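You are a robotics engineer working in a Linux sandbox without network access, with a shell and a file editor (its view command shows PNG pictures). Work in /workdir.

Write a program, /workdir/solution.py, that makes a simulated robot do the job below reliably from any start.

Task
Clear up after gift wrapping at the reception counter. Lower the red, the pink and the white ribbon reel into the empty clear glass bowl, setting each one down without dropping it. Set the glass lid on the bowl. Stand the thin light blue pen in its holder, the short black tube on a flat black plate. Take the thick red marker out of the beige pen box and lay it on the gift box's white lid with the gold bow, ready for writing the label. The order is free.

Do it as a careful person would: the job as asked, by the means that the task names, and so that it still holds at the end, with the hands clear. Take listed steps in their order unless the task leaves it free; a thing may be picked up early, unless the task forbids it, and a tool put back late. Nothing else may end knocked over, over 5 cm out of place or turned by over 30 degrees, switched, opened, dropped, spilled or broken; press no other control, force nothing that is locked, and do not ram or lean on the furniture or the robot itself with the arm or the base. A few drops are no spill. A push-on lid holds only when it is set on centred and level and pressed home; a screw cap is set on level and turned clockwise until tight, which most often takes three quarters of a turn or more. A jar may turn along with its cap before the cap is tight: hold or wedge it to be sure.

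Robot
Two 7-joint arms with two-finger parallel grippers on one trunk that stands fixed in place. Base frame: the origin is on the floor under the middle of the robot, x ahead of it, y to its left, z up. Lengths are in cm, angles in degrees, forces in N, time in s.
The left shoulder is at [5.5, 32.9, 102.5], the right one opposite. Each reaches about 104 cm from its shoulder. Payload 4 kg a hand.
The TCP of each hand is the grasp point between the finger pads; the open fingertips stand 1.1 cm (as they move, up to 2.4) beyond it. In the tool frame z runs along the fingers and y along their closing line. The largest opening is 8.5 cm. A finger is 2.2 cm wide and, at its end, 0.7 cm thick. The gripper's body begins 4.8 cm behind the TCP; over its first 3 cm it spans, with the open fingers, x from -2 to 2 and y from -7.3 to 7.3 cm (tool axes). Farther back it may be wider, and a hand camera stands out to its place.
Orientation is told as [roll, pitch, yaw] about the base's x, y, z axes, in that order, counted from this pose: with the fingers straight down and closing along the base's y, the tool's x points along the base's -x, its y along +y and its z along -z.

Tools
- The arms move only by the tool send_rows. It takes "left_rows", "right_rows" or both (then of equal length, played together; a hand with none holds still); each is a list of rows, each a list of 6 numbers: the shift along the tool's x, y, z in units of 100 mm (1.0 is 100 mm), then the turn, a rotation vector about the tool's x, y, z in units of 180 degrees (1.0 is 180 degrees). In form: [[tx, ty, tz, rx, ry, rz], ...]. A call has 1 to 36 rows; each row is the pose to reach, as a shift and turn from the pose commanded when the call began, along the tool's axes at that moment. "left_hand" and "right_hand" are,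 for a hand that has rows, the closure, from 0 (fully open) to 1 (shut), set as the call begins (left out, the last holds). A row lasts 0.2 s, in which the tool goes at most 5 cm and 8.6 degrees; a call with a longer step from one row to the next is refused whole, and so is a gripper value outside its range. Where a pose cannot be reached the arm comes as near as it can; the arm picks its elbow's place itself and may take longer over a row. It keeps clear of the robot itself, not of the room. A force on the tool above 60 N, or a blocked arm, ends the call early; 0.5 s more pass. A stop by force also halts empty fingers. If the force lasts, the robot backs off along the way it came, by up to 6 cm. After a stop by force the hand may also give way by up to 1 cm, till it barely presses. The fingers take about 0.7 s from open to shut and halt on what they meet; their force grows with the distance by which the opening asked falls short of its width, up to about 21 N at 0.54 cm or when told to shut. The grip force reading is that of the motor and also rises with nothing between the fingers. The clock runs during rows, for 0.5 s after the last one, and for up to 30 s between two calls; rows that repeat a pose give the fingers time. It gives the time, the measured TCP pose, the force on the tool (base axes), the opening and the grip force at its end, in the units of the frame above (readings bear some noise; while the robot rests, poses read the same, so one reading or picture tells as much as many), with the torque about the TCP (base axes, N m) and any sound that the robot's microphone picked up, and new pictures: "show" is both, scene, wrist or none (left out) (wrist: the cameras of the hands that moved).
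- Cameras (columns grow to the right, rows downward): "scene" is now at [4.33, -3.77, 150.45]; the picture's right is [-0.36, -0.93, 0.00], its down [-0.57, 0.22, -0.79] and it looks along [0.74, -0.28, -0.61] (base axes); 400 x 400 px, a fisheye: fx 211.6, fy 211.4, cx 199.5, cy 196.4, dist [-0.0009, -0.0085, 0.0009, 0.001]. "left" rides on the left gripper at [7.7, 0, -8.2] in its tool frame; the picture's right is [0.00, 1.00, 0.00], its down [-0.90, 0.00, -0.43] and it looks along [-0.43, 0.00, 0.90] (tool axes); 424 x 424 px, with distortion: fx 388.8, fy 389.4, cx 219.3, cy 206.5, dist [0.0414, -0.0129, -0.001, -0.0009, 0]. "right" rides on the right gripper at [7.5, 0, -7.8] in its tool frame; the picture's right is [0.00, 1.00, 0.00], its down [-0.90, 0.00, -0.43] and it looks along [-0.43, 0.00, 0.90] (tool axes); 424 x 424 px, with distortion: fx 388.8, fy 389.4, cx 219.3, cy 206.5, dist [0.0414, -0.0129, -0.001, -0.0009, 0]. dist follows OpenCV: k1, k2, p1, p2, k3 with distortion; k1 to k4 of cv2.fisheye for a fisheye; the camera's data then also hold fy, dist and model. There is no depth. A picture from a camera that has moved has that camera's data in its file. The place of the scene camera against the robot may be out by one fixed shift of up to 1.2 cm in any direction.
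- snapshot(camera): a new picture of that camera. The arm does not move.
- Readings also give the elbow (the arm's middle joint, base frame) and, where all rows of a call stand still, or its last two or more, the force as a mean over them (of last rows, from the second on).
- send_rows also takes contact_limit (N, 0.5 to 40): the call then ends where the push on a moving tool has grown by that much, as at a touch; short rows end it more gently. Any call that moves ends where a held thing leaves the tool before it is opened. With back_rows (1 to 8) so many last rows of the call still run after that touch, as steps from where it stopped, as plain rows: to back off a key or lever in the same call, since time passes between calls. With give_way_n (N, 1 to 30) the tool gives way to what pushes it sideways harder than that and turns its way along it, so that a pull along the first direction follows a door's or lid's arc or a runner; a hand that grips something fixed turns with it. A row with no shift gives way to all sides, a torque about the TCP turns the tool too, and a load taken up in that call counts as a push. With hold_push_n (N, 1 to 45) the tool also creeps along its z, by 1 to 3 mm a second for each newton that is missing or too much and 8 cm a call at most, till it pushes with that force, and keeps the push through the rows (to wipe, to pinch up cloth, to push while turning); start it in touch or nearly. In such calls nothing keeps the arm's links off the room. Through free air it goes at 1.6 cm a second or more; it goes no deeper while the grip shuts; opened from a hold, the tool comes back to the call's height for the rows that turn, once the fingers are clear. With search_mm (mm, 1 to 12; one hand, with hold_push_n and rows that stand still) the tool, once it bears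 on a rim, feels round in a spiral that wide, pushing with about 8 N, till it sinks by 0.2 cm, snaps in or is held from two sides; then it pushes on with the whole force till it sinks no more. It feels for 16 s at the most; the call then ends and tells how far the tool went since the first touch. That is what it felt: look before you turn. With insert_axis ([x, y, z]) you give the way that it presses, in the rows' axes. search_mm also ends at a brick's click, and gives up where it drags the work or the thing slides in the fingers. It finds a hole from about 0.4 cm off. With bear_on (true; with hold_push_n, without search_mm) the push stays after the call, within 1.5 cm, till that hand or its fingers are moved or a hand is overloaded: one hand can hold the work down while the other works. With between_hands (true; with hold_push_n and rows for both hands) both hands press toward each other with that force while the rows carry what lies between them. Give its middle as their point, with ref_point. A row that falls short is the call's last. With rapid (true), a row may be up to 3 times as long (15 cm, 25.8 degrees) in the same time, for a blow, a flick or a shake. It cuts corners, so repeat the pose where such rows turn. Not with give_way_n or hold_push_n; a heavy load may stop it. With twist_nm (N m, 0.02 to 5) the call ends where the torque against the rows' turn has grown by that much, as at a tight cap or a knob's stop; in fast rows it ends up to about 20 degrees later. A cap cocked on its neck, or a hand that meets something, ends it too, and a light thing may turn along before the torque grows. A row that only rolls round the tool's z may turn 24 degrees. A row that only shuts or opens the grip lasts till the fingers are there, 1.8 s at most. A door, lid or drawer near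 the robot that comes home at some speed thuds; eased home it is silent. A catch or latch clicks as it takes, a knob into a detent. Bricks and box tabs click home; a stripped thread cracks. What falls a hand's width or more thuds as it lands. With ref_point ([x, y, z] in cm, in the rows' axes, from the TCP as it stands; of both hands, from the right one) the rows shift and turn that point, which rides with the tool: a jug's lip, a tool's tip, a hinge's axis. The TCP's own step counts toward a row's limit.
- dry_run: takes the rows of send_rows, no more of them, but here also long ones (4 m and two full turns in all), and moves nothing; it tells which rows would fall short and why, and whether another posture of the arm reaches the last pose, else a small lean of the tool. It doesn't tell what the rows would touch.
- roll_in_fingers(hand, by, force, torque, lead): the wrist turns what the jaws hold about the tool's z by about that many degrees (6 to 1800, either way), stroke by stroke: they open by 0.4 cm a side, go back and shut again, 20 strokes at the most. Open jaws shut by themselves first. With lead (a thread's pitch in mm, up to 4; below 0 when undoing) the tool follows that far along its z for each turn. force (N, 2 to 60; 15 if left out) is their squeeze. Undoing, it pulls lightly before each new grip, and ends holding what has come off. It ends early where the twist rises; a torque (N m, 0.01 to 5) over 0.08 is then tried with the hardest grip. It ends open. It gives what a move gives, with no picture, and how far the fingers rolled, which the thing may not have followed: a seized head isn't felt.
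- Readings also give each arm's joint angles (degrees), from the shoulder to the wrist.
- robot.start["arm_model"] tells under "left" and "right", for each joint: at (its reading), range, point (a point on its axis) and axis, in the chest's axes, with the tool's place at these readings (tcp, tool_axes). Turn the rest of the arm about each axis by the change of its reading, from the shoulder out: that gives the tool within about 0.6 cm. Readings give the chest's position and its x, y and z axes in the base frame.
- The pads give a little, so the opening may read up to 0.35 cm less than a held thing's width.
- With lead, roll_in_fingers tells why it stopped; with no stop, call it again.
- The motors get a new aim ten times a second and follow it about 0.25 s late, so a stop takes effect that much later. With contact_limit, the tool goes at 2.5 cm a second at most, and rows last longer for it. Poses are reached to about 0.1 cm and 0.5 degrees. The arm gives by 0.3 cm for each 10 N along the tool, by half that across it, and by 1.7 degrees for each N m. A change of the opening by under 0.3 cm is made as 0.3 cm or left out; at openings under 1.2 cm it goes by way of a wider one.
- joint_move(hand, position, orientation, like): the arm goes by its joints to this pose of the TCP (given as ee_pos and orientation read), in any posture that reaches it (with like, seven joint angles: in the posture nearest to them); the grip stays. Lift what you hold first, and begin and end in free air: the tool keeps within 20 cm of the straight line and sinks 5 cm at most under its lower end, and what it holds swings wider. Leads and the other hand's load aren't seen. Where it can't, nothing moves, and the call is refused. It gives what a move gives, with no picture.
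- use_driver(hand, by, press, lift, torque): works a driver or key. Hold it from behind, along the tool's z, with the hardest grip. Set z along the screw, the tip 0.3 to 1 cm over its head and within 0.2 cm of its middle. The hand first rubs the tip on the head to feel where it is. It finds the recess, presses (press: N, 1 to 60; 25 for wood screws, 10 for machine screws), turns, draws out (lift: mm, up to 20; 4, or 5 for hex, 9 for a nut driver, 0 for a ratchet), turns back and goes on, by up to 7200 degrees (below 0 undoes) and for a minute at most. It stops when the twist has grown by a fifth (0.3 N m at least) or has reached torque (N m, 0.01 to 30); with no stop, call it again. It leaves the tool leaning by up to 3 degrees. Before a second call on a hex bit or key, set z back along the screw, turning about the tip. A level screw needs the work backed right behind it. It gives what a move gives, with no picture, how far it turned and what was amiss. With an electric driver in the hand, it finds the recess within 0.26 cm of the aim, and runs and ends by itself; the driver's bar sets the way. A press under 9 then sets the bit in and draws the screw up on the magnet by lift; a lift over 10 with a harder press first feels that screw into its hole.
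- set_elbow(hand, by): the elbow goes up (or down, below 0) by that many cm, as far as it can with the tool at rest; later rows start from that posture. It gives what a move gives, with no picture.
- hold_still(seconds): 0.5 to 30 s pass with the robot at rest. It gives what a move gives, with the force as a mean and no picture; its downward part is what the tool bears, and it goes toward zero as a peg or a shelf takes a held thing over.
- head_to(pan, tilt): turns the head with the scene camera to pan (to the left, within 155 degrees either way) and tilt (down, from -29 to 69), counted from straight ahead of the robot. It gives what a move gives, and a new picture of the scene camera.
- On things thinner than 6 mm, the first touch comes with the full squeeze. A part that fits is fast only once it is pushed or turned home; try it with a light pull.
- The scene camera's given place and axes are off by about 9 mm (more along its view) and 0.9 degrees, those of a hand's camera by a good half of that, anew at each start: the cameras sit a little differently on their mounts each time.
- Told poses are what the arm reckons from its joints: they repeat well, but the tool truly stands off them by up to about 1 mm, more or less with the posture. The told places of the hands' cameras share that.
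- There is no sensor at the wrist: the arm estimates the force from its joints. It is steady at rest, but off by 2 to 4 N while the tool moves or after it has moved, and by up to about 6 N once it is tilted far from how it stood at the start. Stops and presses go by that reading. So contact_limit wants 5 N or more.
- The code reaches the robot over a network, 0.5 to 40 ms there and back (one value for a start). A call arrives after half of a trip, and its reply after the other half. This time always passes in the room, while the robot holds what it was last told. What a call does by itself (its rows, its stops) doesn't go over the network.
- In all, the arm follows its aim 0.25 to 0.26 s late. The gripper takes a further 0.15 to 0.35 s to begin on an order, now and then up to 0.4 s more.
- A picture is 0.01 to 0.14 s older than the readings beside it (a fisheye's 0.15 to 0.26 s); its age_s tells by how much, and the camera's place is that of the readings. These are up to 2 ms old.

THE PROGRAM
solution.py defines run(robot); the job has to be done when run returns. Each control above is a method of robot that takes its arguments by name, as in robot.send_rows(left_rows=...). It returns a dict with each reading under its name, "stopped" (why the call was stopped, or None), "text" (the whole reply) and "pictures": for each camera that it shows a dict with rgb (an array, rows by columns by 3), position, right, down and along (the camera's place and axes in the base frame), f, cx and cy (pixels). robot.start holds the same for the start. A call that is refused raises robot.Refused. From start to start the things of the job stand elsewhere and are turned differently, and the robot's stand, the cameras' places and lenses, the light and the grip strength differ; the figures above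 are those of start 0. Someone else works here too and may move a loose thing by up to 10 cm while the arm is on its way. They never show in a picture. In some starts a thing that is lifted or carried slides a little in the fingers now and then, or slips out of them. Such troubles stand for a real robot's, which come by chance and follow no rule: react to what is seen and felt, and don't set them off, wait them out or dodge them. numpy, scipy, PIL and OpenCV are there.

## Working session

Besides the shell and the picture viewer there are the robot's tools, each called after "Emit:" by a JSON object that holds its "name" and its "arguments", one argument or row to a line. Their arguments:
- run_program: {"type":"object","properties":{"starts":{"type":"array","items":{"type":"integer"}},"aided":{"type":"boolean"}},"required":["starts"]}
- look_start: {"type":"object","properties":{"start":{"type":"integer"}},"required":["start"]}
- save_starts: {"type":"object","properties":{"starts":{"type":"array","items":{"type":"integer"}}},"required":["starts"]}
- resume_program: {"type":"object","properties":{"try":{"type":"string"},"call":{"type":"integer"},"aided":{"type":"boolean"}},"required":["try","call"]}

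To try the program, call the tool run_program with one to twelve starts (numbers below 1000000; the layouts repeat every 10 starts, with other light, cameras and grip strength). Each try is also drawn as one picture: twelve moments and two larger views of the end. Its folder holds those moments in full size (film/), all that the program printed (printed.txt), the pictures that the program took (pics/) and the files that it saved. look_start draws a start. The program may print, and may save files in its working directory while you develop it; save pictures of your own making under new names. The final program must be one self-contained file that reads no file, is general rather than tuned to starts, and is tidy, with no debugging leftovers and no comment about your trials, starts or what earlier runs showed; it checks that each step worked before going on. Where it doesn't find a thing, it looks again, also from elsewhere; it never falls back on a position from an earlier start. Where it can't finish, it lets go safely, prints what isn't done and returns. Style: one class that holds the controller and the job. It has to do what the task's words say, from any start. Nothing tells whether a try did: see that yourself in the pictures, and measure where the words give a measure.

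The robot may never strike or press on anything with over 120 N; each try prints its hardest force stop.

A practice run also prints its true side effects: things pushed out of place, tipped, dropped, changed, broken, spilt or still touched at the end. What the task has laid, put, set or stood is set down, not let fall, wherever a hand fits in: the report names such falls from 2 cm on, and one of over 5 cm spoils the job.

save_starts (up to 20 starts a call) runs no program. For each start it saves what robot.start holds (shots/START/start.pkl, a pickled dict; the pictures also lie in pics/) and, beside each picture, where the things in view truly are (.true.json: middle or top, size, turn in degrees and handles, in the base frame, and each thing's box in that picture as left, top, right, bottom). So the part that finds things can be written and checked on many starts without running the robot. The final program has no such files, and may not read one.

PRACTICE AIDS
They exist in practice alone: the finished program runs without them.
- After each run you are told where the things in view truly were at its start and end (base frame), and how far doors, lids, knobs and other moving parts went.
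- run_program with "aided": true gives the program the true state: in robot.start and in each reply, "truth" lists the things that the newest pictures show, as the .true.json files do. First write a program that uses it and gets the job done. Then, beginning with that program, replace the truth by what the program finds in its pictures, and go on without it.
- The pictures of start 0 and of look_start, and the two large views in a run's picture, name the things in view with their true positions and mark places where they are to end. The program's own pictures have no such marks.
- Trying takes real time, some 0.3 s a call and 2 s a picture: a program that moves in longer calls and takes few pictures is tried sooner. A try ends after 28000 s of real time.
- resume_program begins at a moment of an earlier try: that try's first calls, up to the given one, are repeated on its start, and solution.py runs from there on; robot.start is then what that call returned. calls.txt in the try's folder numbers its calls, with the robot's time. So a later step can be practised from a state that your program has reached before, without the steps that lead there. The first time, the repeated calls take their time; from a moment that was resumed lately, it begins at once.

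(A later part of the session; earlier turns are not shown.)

Emit:
{"name": "run_program", "arguments": {
  "starts": [100,101,102,103,104,105,106,107,108,109],
  "aided": false
}}

```text
start 100: the program ran to its end; ended at 435 s after 183 calls; force stops 0; side effects: none; picture: runs/018_start100/film.png
truly, at the start (base frame, cm): ribbon spool middle [54.5, -13.0, 101.3], turned -90.0 degrees; crystal bowl middle [67.0, -11.6, 103.8], turned -90.0 degrees; ribbon spool middle [56.0, -22.0, 101.3], turned -90.0 degrees; ribbon spool middle [70.9, 23.8, 101.3], turned 6.0 degrees; crystal lid middle [73.0, 9.0, 105.0], turned -90.0 degrees; desk pen middle [58.0, -4.8, 100.5], turned 0.0 degrees; penstand top [73.3, -26.2, 101.2], turned -134.0 degrees; gift box lid middle [63.5, -46.3, 105.7], turned -85.0 degrees; ball timer top middle [59.0, -31.2, 105.8], turned to 0.0 degrees (shut 0.0, open 330.0); red ball timer middle [59.0, -31.2, 102.0], turned -90.0 degrees; magazine middle [78.0, 40.5, 109.0], turned -15.0 degrees; appointment folder middle [79.0, 40.5, 110.2], turned -16.0 degrees; magazine middle [79.0, 42.5, 108.3], turned -24.0 degrees; magazine middle [80.0, 44.5, 107.6], turned -15.0 degrees
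truly, at the end (base frame, cm): ribbon spool middle [70.0, -13.9, 101.8], turned -135.0 degrees; crystal bowl middle [67.0, -11.6, 103.8], turned -90.0 degrees; ribbon spool middle [65.8, -11.5, 101.8], turned 15.0 degrees; ribbon spool middle [66.9, -6.4, 101.8], turned 50.0 degrees; crystal lid middle [66.9, -11.5, 112.5], turned -100.0 degrees; desk pen middle [72.4, -26.2, 109.9], turned -105.0 degrees; penstand top [73.3, -26.2, 101.2], turned -134.0 degrees; marker pen middle [63.5, -45.7, 108.9], turned 61.0 degrees; gift box lid middle [63.4, -46.4, 105.7], turned -85.0 degrees; ball timer top middle [59.0, -31.2, 105.8], turned to 0.0 degrees (shut 0.0, open 330.0); red ball timer middle [59.0, -31.2, 102.0], turned -90.0 degrees; chocolate gift box middle [63.5, -46.4, 102.5], turned -85.0 degrees; magazine middle [78.0, 40.5, 109.0], turned -15.0 degrees; appointment folder middle [79.0, 40.5, 110.2], turned -16.0 degrees; marker pen middle [78.0, -34.8, 108.9], turned -90.0 degrees; magazine middle [79.0, 42.5, 108.3], turned -24.0 degrees
truly, parts that move: ball timer top turns from 0 (shut) to 330 (open) degrees: 0 at the start, 0 to 0 on the way, 0 at the end
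All done.

start 101: the program ran to its end; ended at 416 s after 180 calls; force stops 0; side effects: none; picture: runs/018_start101/film.png
truly, at the start (base frame, cm): ribbon spool middle [53.6, -12.5, 101.3], turned -133.0 degrees; crystal bowl middle [70.9, -11.1, 103.8], turned 169.0 degrees; ribbon spool middle [56.0, -22.0, 101.3], turned -90.0 degrees; ribbon spool middle [56.4, 10.9, 101.3], turned -21.0 degrees; crystal lid middle [73.0, 9.0, 105.0], turned -90.0 degrees; desk pen middle [58.0, -4.8, 100.5], turned 0.0 degrees; penstand top [71.0, -26.5, 101.2], turned -90.0 degrees; marker pen middle [75.5, -37.3, 108.6], turned -90.0 degrees; gift box lid middle [63.5, -46.4, 105.7], turned -85.0 degrees; ball timer top middle [59.0, -31.2, 105.8], turned to 0.0 degrees (shut 0.0, open 330.0); red ball timer middle [59.0, -31.2, 102.0], turned -90.0 degrees; magazine middle [78.0, 40.5, 109.0], turned -15.0 degrees; appointment folder middle [79.0, 40.5, 110.2], turned -16.0 degrees; magazine middle [79.0, 42.5, 108.3], turned -24.0 degrees; magazine middle [80.0, 44.5, 107.6], turned -15.0 degrees
truly, at the end (base frame, cm): ribbon spool middle [74.5, -12.4, 101.8], turned -148.0 degrees; crystal bowl middle [70.9, -11.1, 103.8], turned 169.0 degrees; ribbon spool middle [73.9, -7.1, 101.8], turned 40.0 degrees; ribbon spool middle [69.8, -11.1, 101.8], turned -36.0 degrees; crystal lid middle [71.0, -11.2, 112.5], turned -100.0 degrees; desk pen middle [70.9, -26.5, 110.0], turned -105.0 degrees; penstand top [71.0, -26.5, 101.2], turned -90.0 degrees; marker pen middle [62.9, -46.0, 108.9], turned 138.0 degrees; gift box lid middle [63.5, -46.4, 105.7], turned -85.0 degrees; ball timer top middle [59.0, -31.2, 105.8], turned to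 0.0 degrees (shut 0.0, open 330.0); red ball timer middle [59.0, -31.2, 102.0], turned -90.0 degrees; chocolate gift box middle [63.5, -46.4, 102.5], turned -85.0 degrees; magazine middle [78.0, 40.5, 109.0], turned -15.0 degrees; appointment folder middle [79.0, 40.5, 110.2], turned -16.0 degrees; marker pen middle [78.0, -34.8, 108.9], turned -90.0 degrees; magazine middle [79.0, 42.5, 108.3], turned -24.0 degrees
truly, parts that move: ball timer top turns from 0 (shut) to 330 (open) degrees: 0 at the start, 0 to 0 on the way, 0 at the end
All done.

start 102: the program ran to its end; ended at 434 s after 181 calls; force stops 0; side effects: none; picture: runs/018_start102/film.png
truly, at the start (base frame, cm): ribbon spool middle [57.7, -15.9, 101.3], turned 46.0 degrees; crystal bowl middle [72.0, -11.6, 103.8], turned -90.0 degrees; ribbon spool middle [61.0, -22.0, 101.3], turned -90.0 degrees; ribbon spool middle [60.1, 8.6, 101.3], turned -157.0 degrees; crystal lid middle [75.6, 9.6, 105.0], turned -173.0 degrees; desk pen middle [63.0, -4.8, 100.5], turned 0.0 degrees; penstand top [74.4, -26.2, 101.2], turned 71.0 degrees; marker pen middle [80.5, -37.3, 108.6], turned -90.0 degrees; gift box lid middle [68.5, -46.3, 105.7], turned -85.0 degrees; ball timer top middle [64.0, -31.2, 105.8], turned to 0.0 degrees (shut 0.0, open 330.0); red ball timer middle [64.0, -31.2, 102.0], turned -90.0 degrees
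truly, at the end (base frame, cm): ribbon spool middle [75.4, -12.8, 101.8], turned 66.0 degrees; crystal bowl middle [72.0, -11.6, 103.8], turned -90.0 degrees; ribbon spool middle [74.9, -7.7, 101.8], turned -4.0 degrees; ribbon spool middle [70.7, -11.6, 101.8], turned 172.0 degrees; crystal lid middle [71.9, -11.7, 112.5], turned 157.0 degrees; desk pen middle [75.2, -25.7, 109.9], turned -117.0 degrees; penstand top [74.4, -26.2, 101.2], turned 71.0 degrees; marker pen middle [68.3, -46.4, 108.9], turned 45.0 degrees; gift box lid middle [68.5, -46.3, 105.7], turned -85.0 degrees; ball timer top middle [64.0, -31.2, 105.8], turned to 0.0 degrees (shut 0.0, open 330.0); red ball timer middle [64.0, -31.2, 102.0], turned -90.0 degrees; chocolate gift box middle [68.5, -46.3, 102.5], turned -85.0 degrees
truly, parts that move: ball timer top turns from 0 (shut) to 330 (open) degrees: 0 at the start, 0 to 0 on the way, 0 at the end
All done.

start 103: the program ran to its end; ended at 449 s after 189 calls; force stops 0; side effects: none; picture: runs/018_start103/film.png
truly, at the start (base frame, cm): ribbon spool middle [59.5, -13.0, 101.3], turned -90.0 degrees; crystal bowl middle [72.0, -11.6, 103.8], turned -90.0 degrees; ribbon spool middle [61.0, -22.0, 101.3], turned -90.0 degrees; ribbon spool middle [58.5, -3.9, 101.3], turned -14.0 degrees; crystal lid middle [80.3, 10.2, 105.0], turned 167.0 degrees; desk pen middle [63.0, -4.8, 100.5], turned 0.0 degrees; penstand top [76.0, -26.5, 101.2], turned -90.0 degrees; gift box lid middle [68.5, -46.4, 105.7], turned -85.0 degrees; ball timer top middle [64.0, -31.2, 105.8], turned to 0.0 degrees (shut 0.0, open 330.0); red ball timer middle [64.0, -31.2, 102.0], turned -90.0 degrees
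truly, at the end (base frame, cm): ribbon spool middle [75.7, -12.8, 101.8], turned -105.0 degrees; crystal bowl middle [72.0, -11.6, 103.8], turned -90.0 degrees; ribbon spool middle [74.9, -7.5, 101.8], turned -4.0 degrees; ribbon spool middle [70.8, -11.6, 101.8], turned -14.0 degrees; crystal lid middle [72.0, -11.6, 112.5], turned 152.0 degrees; desk pen middle [75.9, -26.5, 110.0], turned -151.0 degrees; penstand top [76.0, -26.5, 101.2], turned -90.0 degrees; marker pen middle [68.1, -46.4, 108.9], turned 30.0 degrees; gift box lid middle [68.5, -46.3, 105.7], turned -85.0 degrees; ball timer top middle [64.0, -31.2, 105.8], turned to 0.0 degrees (shut 0.0, open 330.0); red ball timer middle [64.0, -31.2, 102.0], turned -90.0 degrees; chocolate gift box middle [68.5, -46.4, 102.5], turned -85.0 degrees
truly, parts that move: ball timer top turns from 0 (shut) to 330 (open) degrees: 0 at the start, 0 to 0 on the way, 0 at the end
All done.

start 104: the program ran to its end; ended at 639 s after 285 calls; force stops 0; side effects: none; picture: runs/018_start104/film.png
truly, at the start (base frame, cm): ribbon spool middle [58.0, -10.4, 101.3], turned 4.0 degrees; crystal bowl middle [75.7, -12.0, 103.8], turned -177.0 degrees; ribbon spool middle [62.9, -21.1, 101.3], turned -28.0 degrees; ribbon spool middle [86.6, 22.2, 101.3], turned 157.0 degrees; crystal lid middle [78.0, 9.0, 105.0], turned -90.0 degrees; desk pen middle [63.0, -4.8, 100.5], turned 0.0 degrees; penstand top [78.6, -26.5, 101.2], turned 102.0 degrees; marker pen middle [80.5, -37.3, 108.6], turned -90.0 degrees; gift box lid middle [68.5, -46.3, 105.7], turned -85.0 degrees; ball timer top middle [64.0, -31.2, 105.8], turned to 0.0 degrees (shut 0.0, open 330.0); red ball timer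 middle [64.0, -31.2, 102.0], turned -90.0 degrees
truly, at the end (base frame, cm): ribbon spool middle [76.8, -12.1, 101.8], turned 4.0 degrees; crystal bowl middle [75.7, -12.0, 103.8], turned -177.0 degrees; ribbon spool middle [78.6, -8.0, 101.8], turned 67.0 degrees; ribbon spool middle [85.0, 27.2, 101.3], turned 158.0 degrees; crystal lid middle [75.7, -11.9, 112.5], turned -105.0 degrees; desk pen middle [78.8, -26.8, 110.0], turned -153.0 degrees; penstand top [78.6, -26.5, 101.2], turned 102.0 degrees; marker pen middle [68.3, -46.3, 108.9], turned 44.0 degrees; gift box lid middle [68.5, -46.3, 105.7], turned -85.0 degrees; ball timer top middle [64.0, -31.2, 105.8], turned to 0.0 degrees (shut 0.0, open 330.0); red ball timer middle [64.0, -31.2, 102.0], turned -90.0 degrees; chocolate gift box middle [68.5, -46.3, 102.5], turned -85.0 degrees
truly, parts that move: ball timer top turns from 0 (shut) to 330 (open) degrees: 0 at the start, 0 to 0 on the way, 0 at the end
white reel: no grasp takes the white reel to its place
marker: the marker did not come to rest as it should
white reel: no grasp takes the white reel to its place
white reel: no grasp takes the white reel to its place
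Not done: white reel

start 105: the program ran to its end; ended at 507 s after 208 calls; force stops 0; side effects: none; picture: runs/018_start105/film.png
truly, at the start (base frame, cm): ribbon spool middle [53.4, -9.0, 101.3], turned -172.0 degrees; crystal bowl middle [67.0, -11.6, 103.8], turned -90.0 degrees; ribbon spool middle [68.5, -24.5, 101.3], turned -1.0 degrees; ribbon spool middle [73.8, 21.5, 101.3], turned 67.0 degrees; crystal lid middle [73.0, 9.0, 105.0], turned -90.0 degrees; desk pen middle [58.0, -4.8, 100.5], turned 0.0 degrees; penstand top [75.7, -27.0, 101.2], turned 18.0 degrees; marker pen middle [75.5, -37.3, 108.6], turned -90.0 degrees; gift box lid middle [63.5, -46.4, 105.7], turned -85.0 degrees; ball timer top middle [59.0, -31.2, 105.8], turned to 0.0 degrees (shut 0.0, open 330.0); red ball timer middle [59.0, -31.2, 102.0], turned -90.0 degrees; magazine middle [78.0, 40.5, 109.0], turned -15.0 degrees; appointment folder middle [79.0, 40.5, 110.2], turned -16.0 degrees; magazine middle [79.0, 42.5, 108.3], turned -24.0 degrees; magazine middle [80.0, 44.5, 107.6], turned -15.0 degrees
truly, at the end (base frame, cm): ribbon spool middle [69.9, -13.9, 101.8], turned 144.0 degrees; crystal bowl middle [67.0, -11.6, 103.8], turned -90.0 degrees; ribbon spool middle [65.7, -11.5, 101.8], turned -51.0 degrees; ribbon spool middle [67.0, -6.6, 101.8], turned 117.0 degrees; crystal lid middle [67.0, -11.6, 112.5], turned -100.0 degrees; desk pen middle [75.8, -26.8, 110.0], turned -150.0 degrees; penstand top [75.7, -27.0, 101.2], turned 18.0 degrees; marker pen middle [63.4, -46.3, 108.9], turned 45.0 degrees; gift box lid middle [63.4, -46.4, 105.7], turned -85.0 degrees; ball timer top middle [59.0, -31.2, 105.8], turned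 to 0.0 degrees (shut 0.0, open 330.0); red ball timer middle [59.0, -31.2, 102.0], turned -90.0 degrees; chocolate gift box middle [63.5, -46.4, 102.5], turned -85.0 degrees; magazine middle [78.0, 40.5, 109.0], turned -15.0 degrees; appointment folder middle [79.0, 40.5, 110.2], turned -16.0 degrees; marker pen middle [78.0, -34.8, 108.9], turned -90.0 degrees; magazine middle [79.0, 42.5, 108.3], turned -24.0 degrees
truly, parts that move: ball timer top turns from 0 (shut) to 330 (open) degrees: 0 at the start, 0 to 0 on the way, 0 at the end
marker: the marker did not come to rest as it should
All done.

start 106: the program ran to its end; ended at 454 s after 183 calls; force stops 0; side effects: none; picture: runs/018_start106/film.png
truly, at the start (base frame, cm): ribbon spool middle [52.7, -15.2, 101.3], turned 74.0 degrees; crystal bowl middle [67.0, -11.6, 103.8], turned -90.0 degrees; ribbon spool middle [56.0, -22.0, 101.3], turned -90.0 degrees; ribbon spool middle [53.0, -6.6, 101.3], turned 14.0 degrees; crystal lid middle [73.0, 9.0, 105.0], turned -90.0 degrees; desk pen middle [58.0, -4.8, 100.5], turned 0.0 degrees; penstand top [76.8, -26.4, 101.2], turned 105.0 degrees; marker pen middle [75.5, -37.3, 108.6], turned -90.0 degrees; gift box lid middle [63.5, -46.4, 105.7], turned -85.0 degrees; ball timer top middle [59.0, -31.2, 105.8], turned to 0.0 degrees (shut 0.0, open 330.0); red ball timer middle [59.0, -31.2, 102.0], turned -90.0 degrees; magazine middle [78.0, 40.5, 109.0], turned -15.0 degrees; appointment folder middle [79.0, 40.5, 110.2], turned -16.0 degrees; magazine middle [79.0, 42.5, 108.3], turned -24.0 degrees; magazine middle [80.0, 44.5, 107.6], turned -15.0 degrees
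truly, at the end (base frame, cm): ribbon spool middle [70.0, -14.0, 101.8], turned 29.0 degrees; crystal bowl middle [67.0, -11.6, 103.8], turned -90.0 degrees; ribbon spool middle [65.9, -11.6, 101.8], turned 15.0 degrees; ribbon spool middle [69.0, -8.4, 101.8], turned 75.0 degrees; crystal lid middle [66.9, -11.7, 112.5], turned -100.0 degrees; desk pen middle [76.5, -26.5, 110.0], turned -151.0 degrees; penstand top [76.7, -26.4, 101.2], turned 105.0 degrees; marker pen middle [63.3, -46.4, 108.9], turned 45.0 degrees; gift box lid middle [63.5, -46.4, 105.7], turned -85.0 degrees; ball timer top middle [59.0, -31.2, 105.8], turned to 0.0 degrees (shut 0.0, open 330.0); red ball timer middle [59.0, -31.2, 102.0], turned -90.0 degrees; chocolate gift box middle [63.5, -46.4, 102.5], turned -85.0 degrees; magazine middle [78.0, 40.5, 109.0], turned -15.0 degrees; appointment folder middle [79.0, 40.5, 110.2], turned -16.0 degrees; marker pen middle [78.0, -34.8, 108.9], turned -90.0 degrees; magazine middle [79.0, 42.5, 108.3], turned -24.0 degrees
truly, parts that move: ball timer top turns from 0 (shut) to 330 (open) degrees: 0 at the start, 0 to 0 on the way, 0 at the end
All done.

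start 107: the program ran to its end; ended at 473 s after 196 calls; force stops 0; side effects: none; picture: runs/018_start107/film.png
truly, at the start (base frame, cm): ribbon spool middle [54.5, -18.0, 101.3], turned -90.0 degrees; crystal bowl middle [67.0, -16.6, 103.8], turned -90.0 degrees; ribbon spool middle [56.0, -27.0, 101.3], turned -90.0 degrees; ribbon spool middle [60.9, 21.0, 101.3], turned -34.0 degrees; crystal lid middle [73.0, 4.0, 105.0], turned -90.0 degrees; desk pen middle [58.0, -9.8, 100.5], turned 0.0 degrees; penstand top [73.8, -31.0, 101.2], turned 129.0 degrees; marker pen middle [75.5, -42.3, 108.6], turned -90.0 degrees; gift box lid middle [63.5, -51.4, 105.7], turned -85.0 degrees; ball timer top middle [59.0, -36.2, 105.8], turned to 0.0 degrees (shut 0.0, open 330.0); red ball timer middle [59.0, -36.2, 102.0], turned -90.0 degrees; magazine middle [78.0, 35.5, 109.0], turned -15.0 degrees; appointment folder middle [79.0, 35.5, 110.2], turned -16.0 degrees; magazine middle [79.0, 37.5, 108.3], turned -24.0 degrees; magazine middle [80.0, 39.5, 107.6], turned -15.0 degrees; magazine middle [81.0, 41.5, 106.9], turned -24.0 degrees
truly, at the end (base frame, cm): ribbon spool middle [67.5, -17.6, 101.8], turned -120.0 degrees; crystal bowl middle [67.0, -16.6, 103.8], turned -90.0 degrees; ribbon spool middle [67.0, -11.7, 101.8], turned 20.0 degrees; ribbon spool middle [72.0, -16.7, 101.8], turned -54.0 degrees; crystal lid middle [66.9, -16.8, 112.5], turned -95.0 degrees; desk pen middle [73.7, -31.0, 110.0], turned -150.0 degrees; penstand top [73.8, -31.0, 101.2], turned 129.0 degrees; marker pen middle [63.2, -51.6, 108.9], turned 60.0 degrees; gift box lid middle [63.1, -51.9, 105.7], turned -83.0 degrees; ball timer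 top middle [59.0, -36.2, 105.8], turned to 0.0 degrees (shut 0.0, open 330.0); red ball timer middle [59.0, -36.2, 102.0], turned -90.0 degrees; chocolate gift box middle [63.2, -51.7, 102.5], turned -83.0 degrees; marker pen middle [78.0, -39.8, 108.9], turned -90.0 degrees; magazine middle [78.0, 35.5, 109.0], turned -15.0 degrees; appointment folder middle [79.0, 35.5, 110.2], turned -16.0 degrees; magazine middle [79.0, 37.5, 108.3], turned -24.0 degrees
truly, parts that move: ball timer top turns from 0 (shut) to 330 (open) degrees: 0 at the start, 0 to 0 on the way, 0 at the end
marker: the marker did not come to rest as it should
All done.

start 108: the program ran to its end; ended at 503 s after 211 calls; force stops 0; side effects: none; picture: runs/018_start108/film.png
truly, at the start (base frame, cm): ribbon spool middle [59.5, -13.0, 101.3], turned -90.0 degrees; crystal bowl middle [72.0, -11.6, 103.8], turned -90.0 degrees; ribbon spool middle [61.0, -22.0, 101.3], turned -90.0 degrees; ribbon spool middle [71.5, 24.8, 101.3], turned -152.0 degrees; crystal lid middle [78.0, 9.0, 105.0], turned -90.0 degrees; desk pen middle [63.0, -4.8, 100.5], turned 0.0 degrees; penstand top [81.6, -26.2, 101.2], turned 134.0 degrees; marker pen middle [80.5, -37.3, 108.6], turned -90.0 degrees; gift box lid middle [68.5, -46.4, 105.7], turned -85.0 degrees; ball timer top middle [64.0, -31.2, 105.8], turned to 0.0 degrees (shut 0.0, open 330.0); red ball timer middle [64.0, -31.2, 102.0], turned -90.0 degrees
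truly, at the end (base frame, cm): ribbon spool middle [75.8, -13.0, 101.8], turned -105.0 degrees; crystal bowl middle [72.0, -11.6, 103.8], turned -90.0 degrees; ribbon spool middle [70.9, -11.6, 101.8], turned -70.0 degrees; ribbon spool middle [73.7, -6.9, 101.8], turned -117.0 degrees; crystal lid middle [71.9, -11.8, 112.5], turned -105.0 degrees; desk pen middle [82.0, -26.1, 110.0], turned -61.0 degrees; penstand top [81.6, -26.2, 101.2], turned 134.0 degrees; marker pen middle [68.4, -46.5, 108.9], turned 45.0 degrees; gift box lid middle [68.5, -46.4, 105.7], turned -85.0 degrees; ball timer top middle [64.0, -31.2, 105.8], turned to 0.0 degrees (shut 0.0, open 330.0); red ball timer middle [64.0, -31.2, 102.0], turned -90.0 degrees; chocolate gift box middle [68.5, -46.4, 102.5], turned -85.0 degrees
truly, parts that move: ball timer top turns from 0 (shut) to 330 (open) degrees: 0 at the start, 0 to 0 on the way, 0 at the end
All done.

start 109: the program ran to its end; ended at 474 s after 199 calls; force stops 0; side effects: none; picture: runs/018_start109/film.png
truly, at the start (base frame, cm): ribbon spool middle [53.1, -9.1, 101.3], turned 111.0 degrees; crystal bowl middle [70.6, -10.7, 103.8], turned -93.0 degrees; ribbon spool middle [56.9, -20.0, 101.3], turned 45.0 degrees; ribbon spool middle [76.8, 22.7, 101.3], turned -153.0 degrees; crystal lid middle [73.0, 9.0, 105.0], turned -90.0 degrees; desk pen middle [58.0, -4.8, 100.5], turned 0.0 degrees; penstand top [71.0, -26.5, 101.2], turned -90.0 degrees; gift box lid middle [63.5, -46.4, 105.7], turned -85.0 degrees; appointment folder middle [79.0, 40.5, 110.2], turned -16.0 degrees; style book middle [81.0, 46.1, 103.3], turned -23.0 degrees; style book middle [81.0, 46.5, 101.1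], turned -28.0 degrees; ball timer top middle [59.0, -31.2, 105.8], turned to 0.0 degrees (shut 0.0, open 330.0); red ball timer middle [59.0, -31.2, 102.0], turned -90.0 degrees
truly, at the end (base frame, cm): ribbon spool middle [75.3, -12.2, 101.8], turned 96.0 degrees; crystal bowl middle [70.6, -10.7, 103.8], turned -93.0 degrees; ribbon spool middle [71.2, -11.8, 101.8], turned 56.0 degrees; ribbon spool middle [71.2, -6.9, 101.8], turned -153.0 degrees; crystal lid middle [70.7, -10.7, 112.5], turned -95.0 degrees; desk pen middle [71.3, -26.7, 110.0], turned -103.0 degrees; penstand top [71.0, -26.5, 101.2], turned -90.0 degrees; marker pen middle [63.4, -46.1, 108.9], turned 60.0 degrees; gift box lid middle [63.3, -46.6, 105.7], turned -84.0 degrees; ball timer top middle [59.0, -31.2, 105.8], turned to 0.0 degrees (shut 0.0, open 330.0); red ball timer middle [59.0, -31.2, 102.0], turned -90.0 degrees; chocolate gift box middle [63.4, -46.5, 102.5], turned -84.0 degrees; magazine middle [78.0, 40.5, 109.0], turned -15.0 degrees; appointment folder middle [79.0, 40.5, 110.2], turned -16.0 degrees; marker pen middle [78.0, -34.8, 108.9], turned -90.0 degrees; magazine middle [79.0, 42.5, 108.3], turned -24.0 degrees
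truly, parts that move: ball timer top turns from 0 (shut) to 330 (open) degrees: 0 at the start, 0 to 0 on the way, 0 at the end
All done.
```

```bash
cd /workdir; sed -n 62,78p runs/018_start104/calls.txt | cut -c1-200; ls runs/018_start104/pics | grep png | sed -n 18,30p | tr '\n' ' '
```

```text
62 157.7 s send_rows
63 159.2 s send_rows
64 163.1 s send_rows
65 163.1 s snapshot
66 171.5 s send_rows
67 173.0 s send_rows
68 177.5 s send_rows
69 177.5 s snapshot
70 179.1 s send_rows
71 181.1 s send_rows
72 181.1 s snapshot
73 184.9 s send_rows
74 184.9 s snapshot
75 188.4 s send_rows
76 189.3 s send_rows
77 193.6 s send_rows
78 195.7 s send_rows
056_right.png 063_right.png 068_right.png 079_right.png 086_right.png 091_left.png 094_left.png 097_left.png 104_right.png 114_right.png 117_right.png 122_right.png 124_right.png 
```

```bash
cd /workdir && cmp solution.py dev/solution_v18.py && echo same && wc -l solution.py parts/*.py && ls runs | tail -20
```

```text
same
  1888 solution.py
   459 parts/a_head.py
   267 parts/b_motion.py
   241 parts/c_vision.py
   337 parts/d_find.py
   190 parts/e_plan.py
   399 parts/f_job.py
     4 parts/z_run.py
  3785 total
014_start49
015_start50
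015_start52
015_start56
015_start57
016_start61
016_start63
016_start65
016_start69
017_start63
018_start100
018_start101
018_start102
018_start103
018_start104
018_start105
018_start106
018_start107
018_start108
018_start109
```

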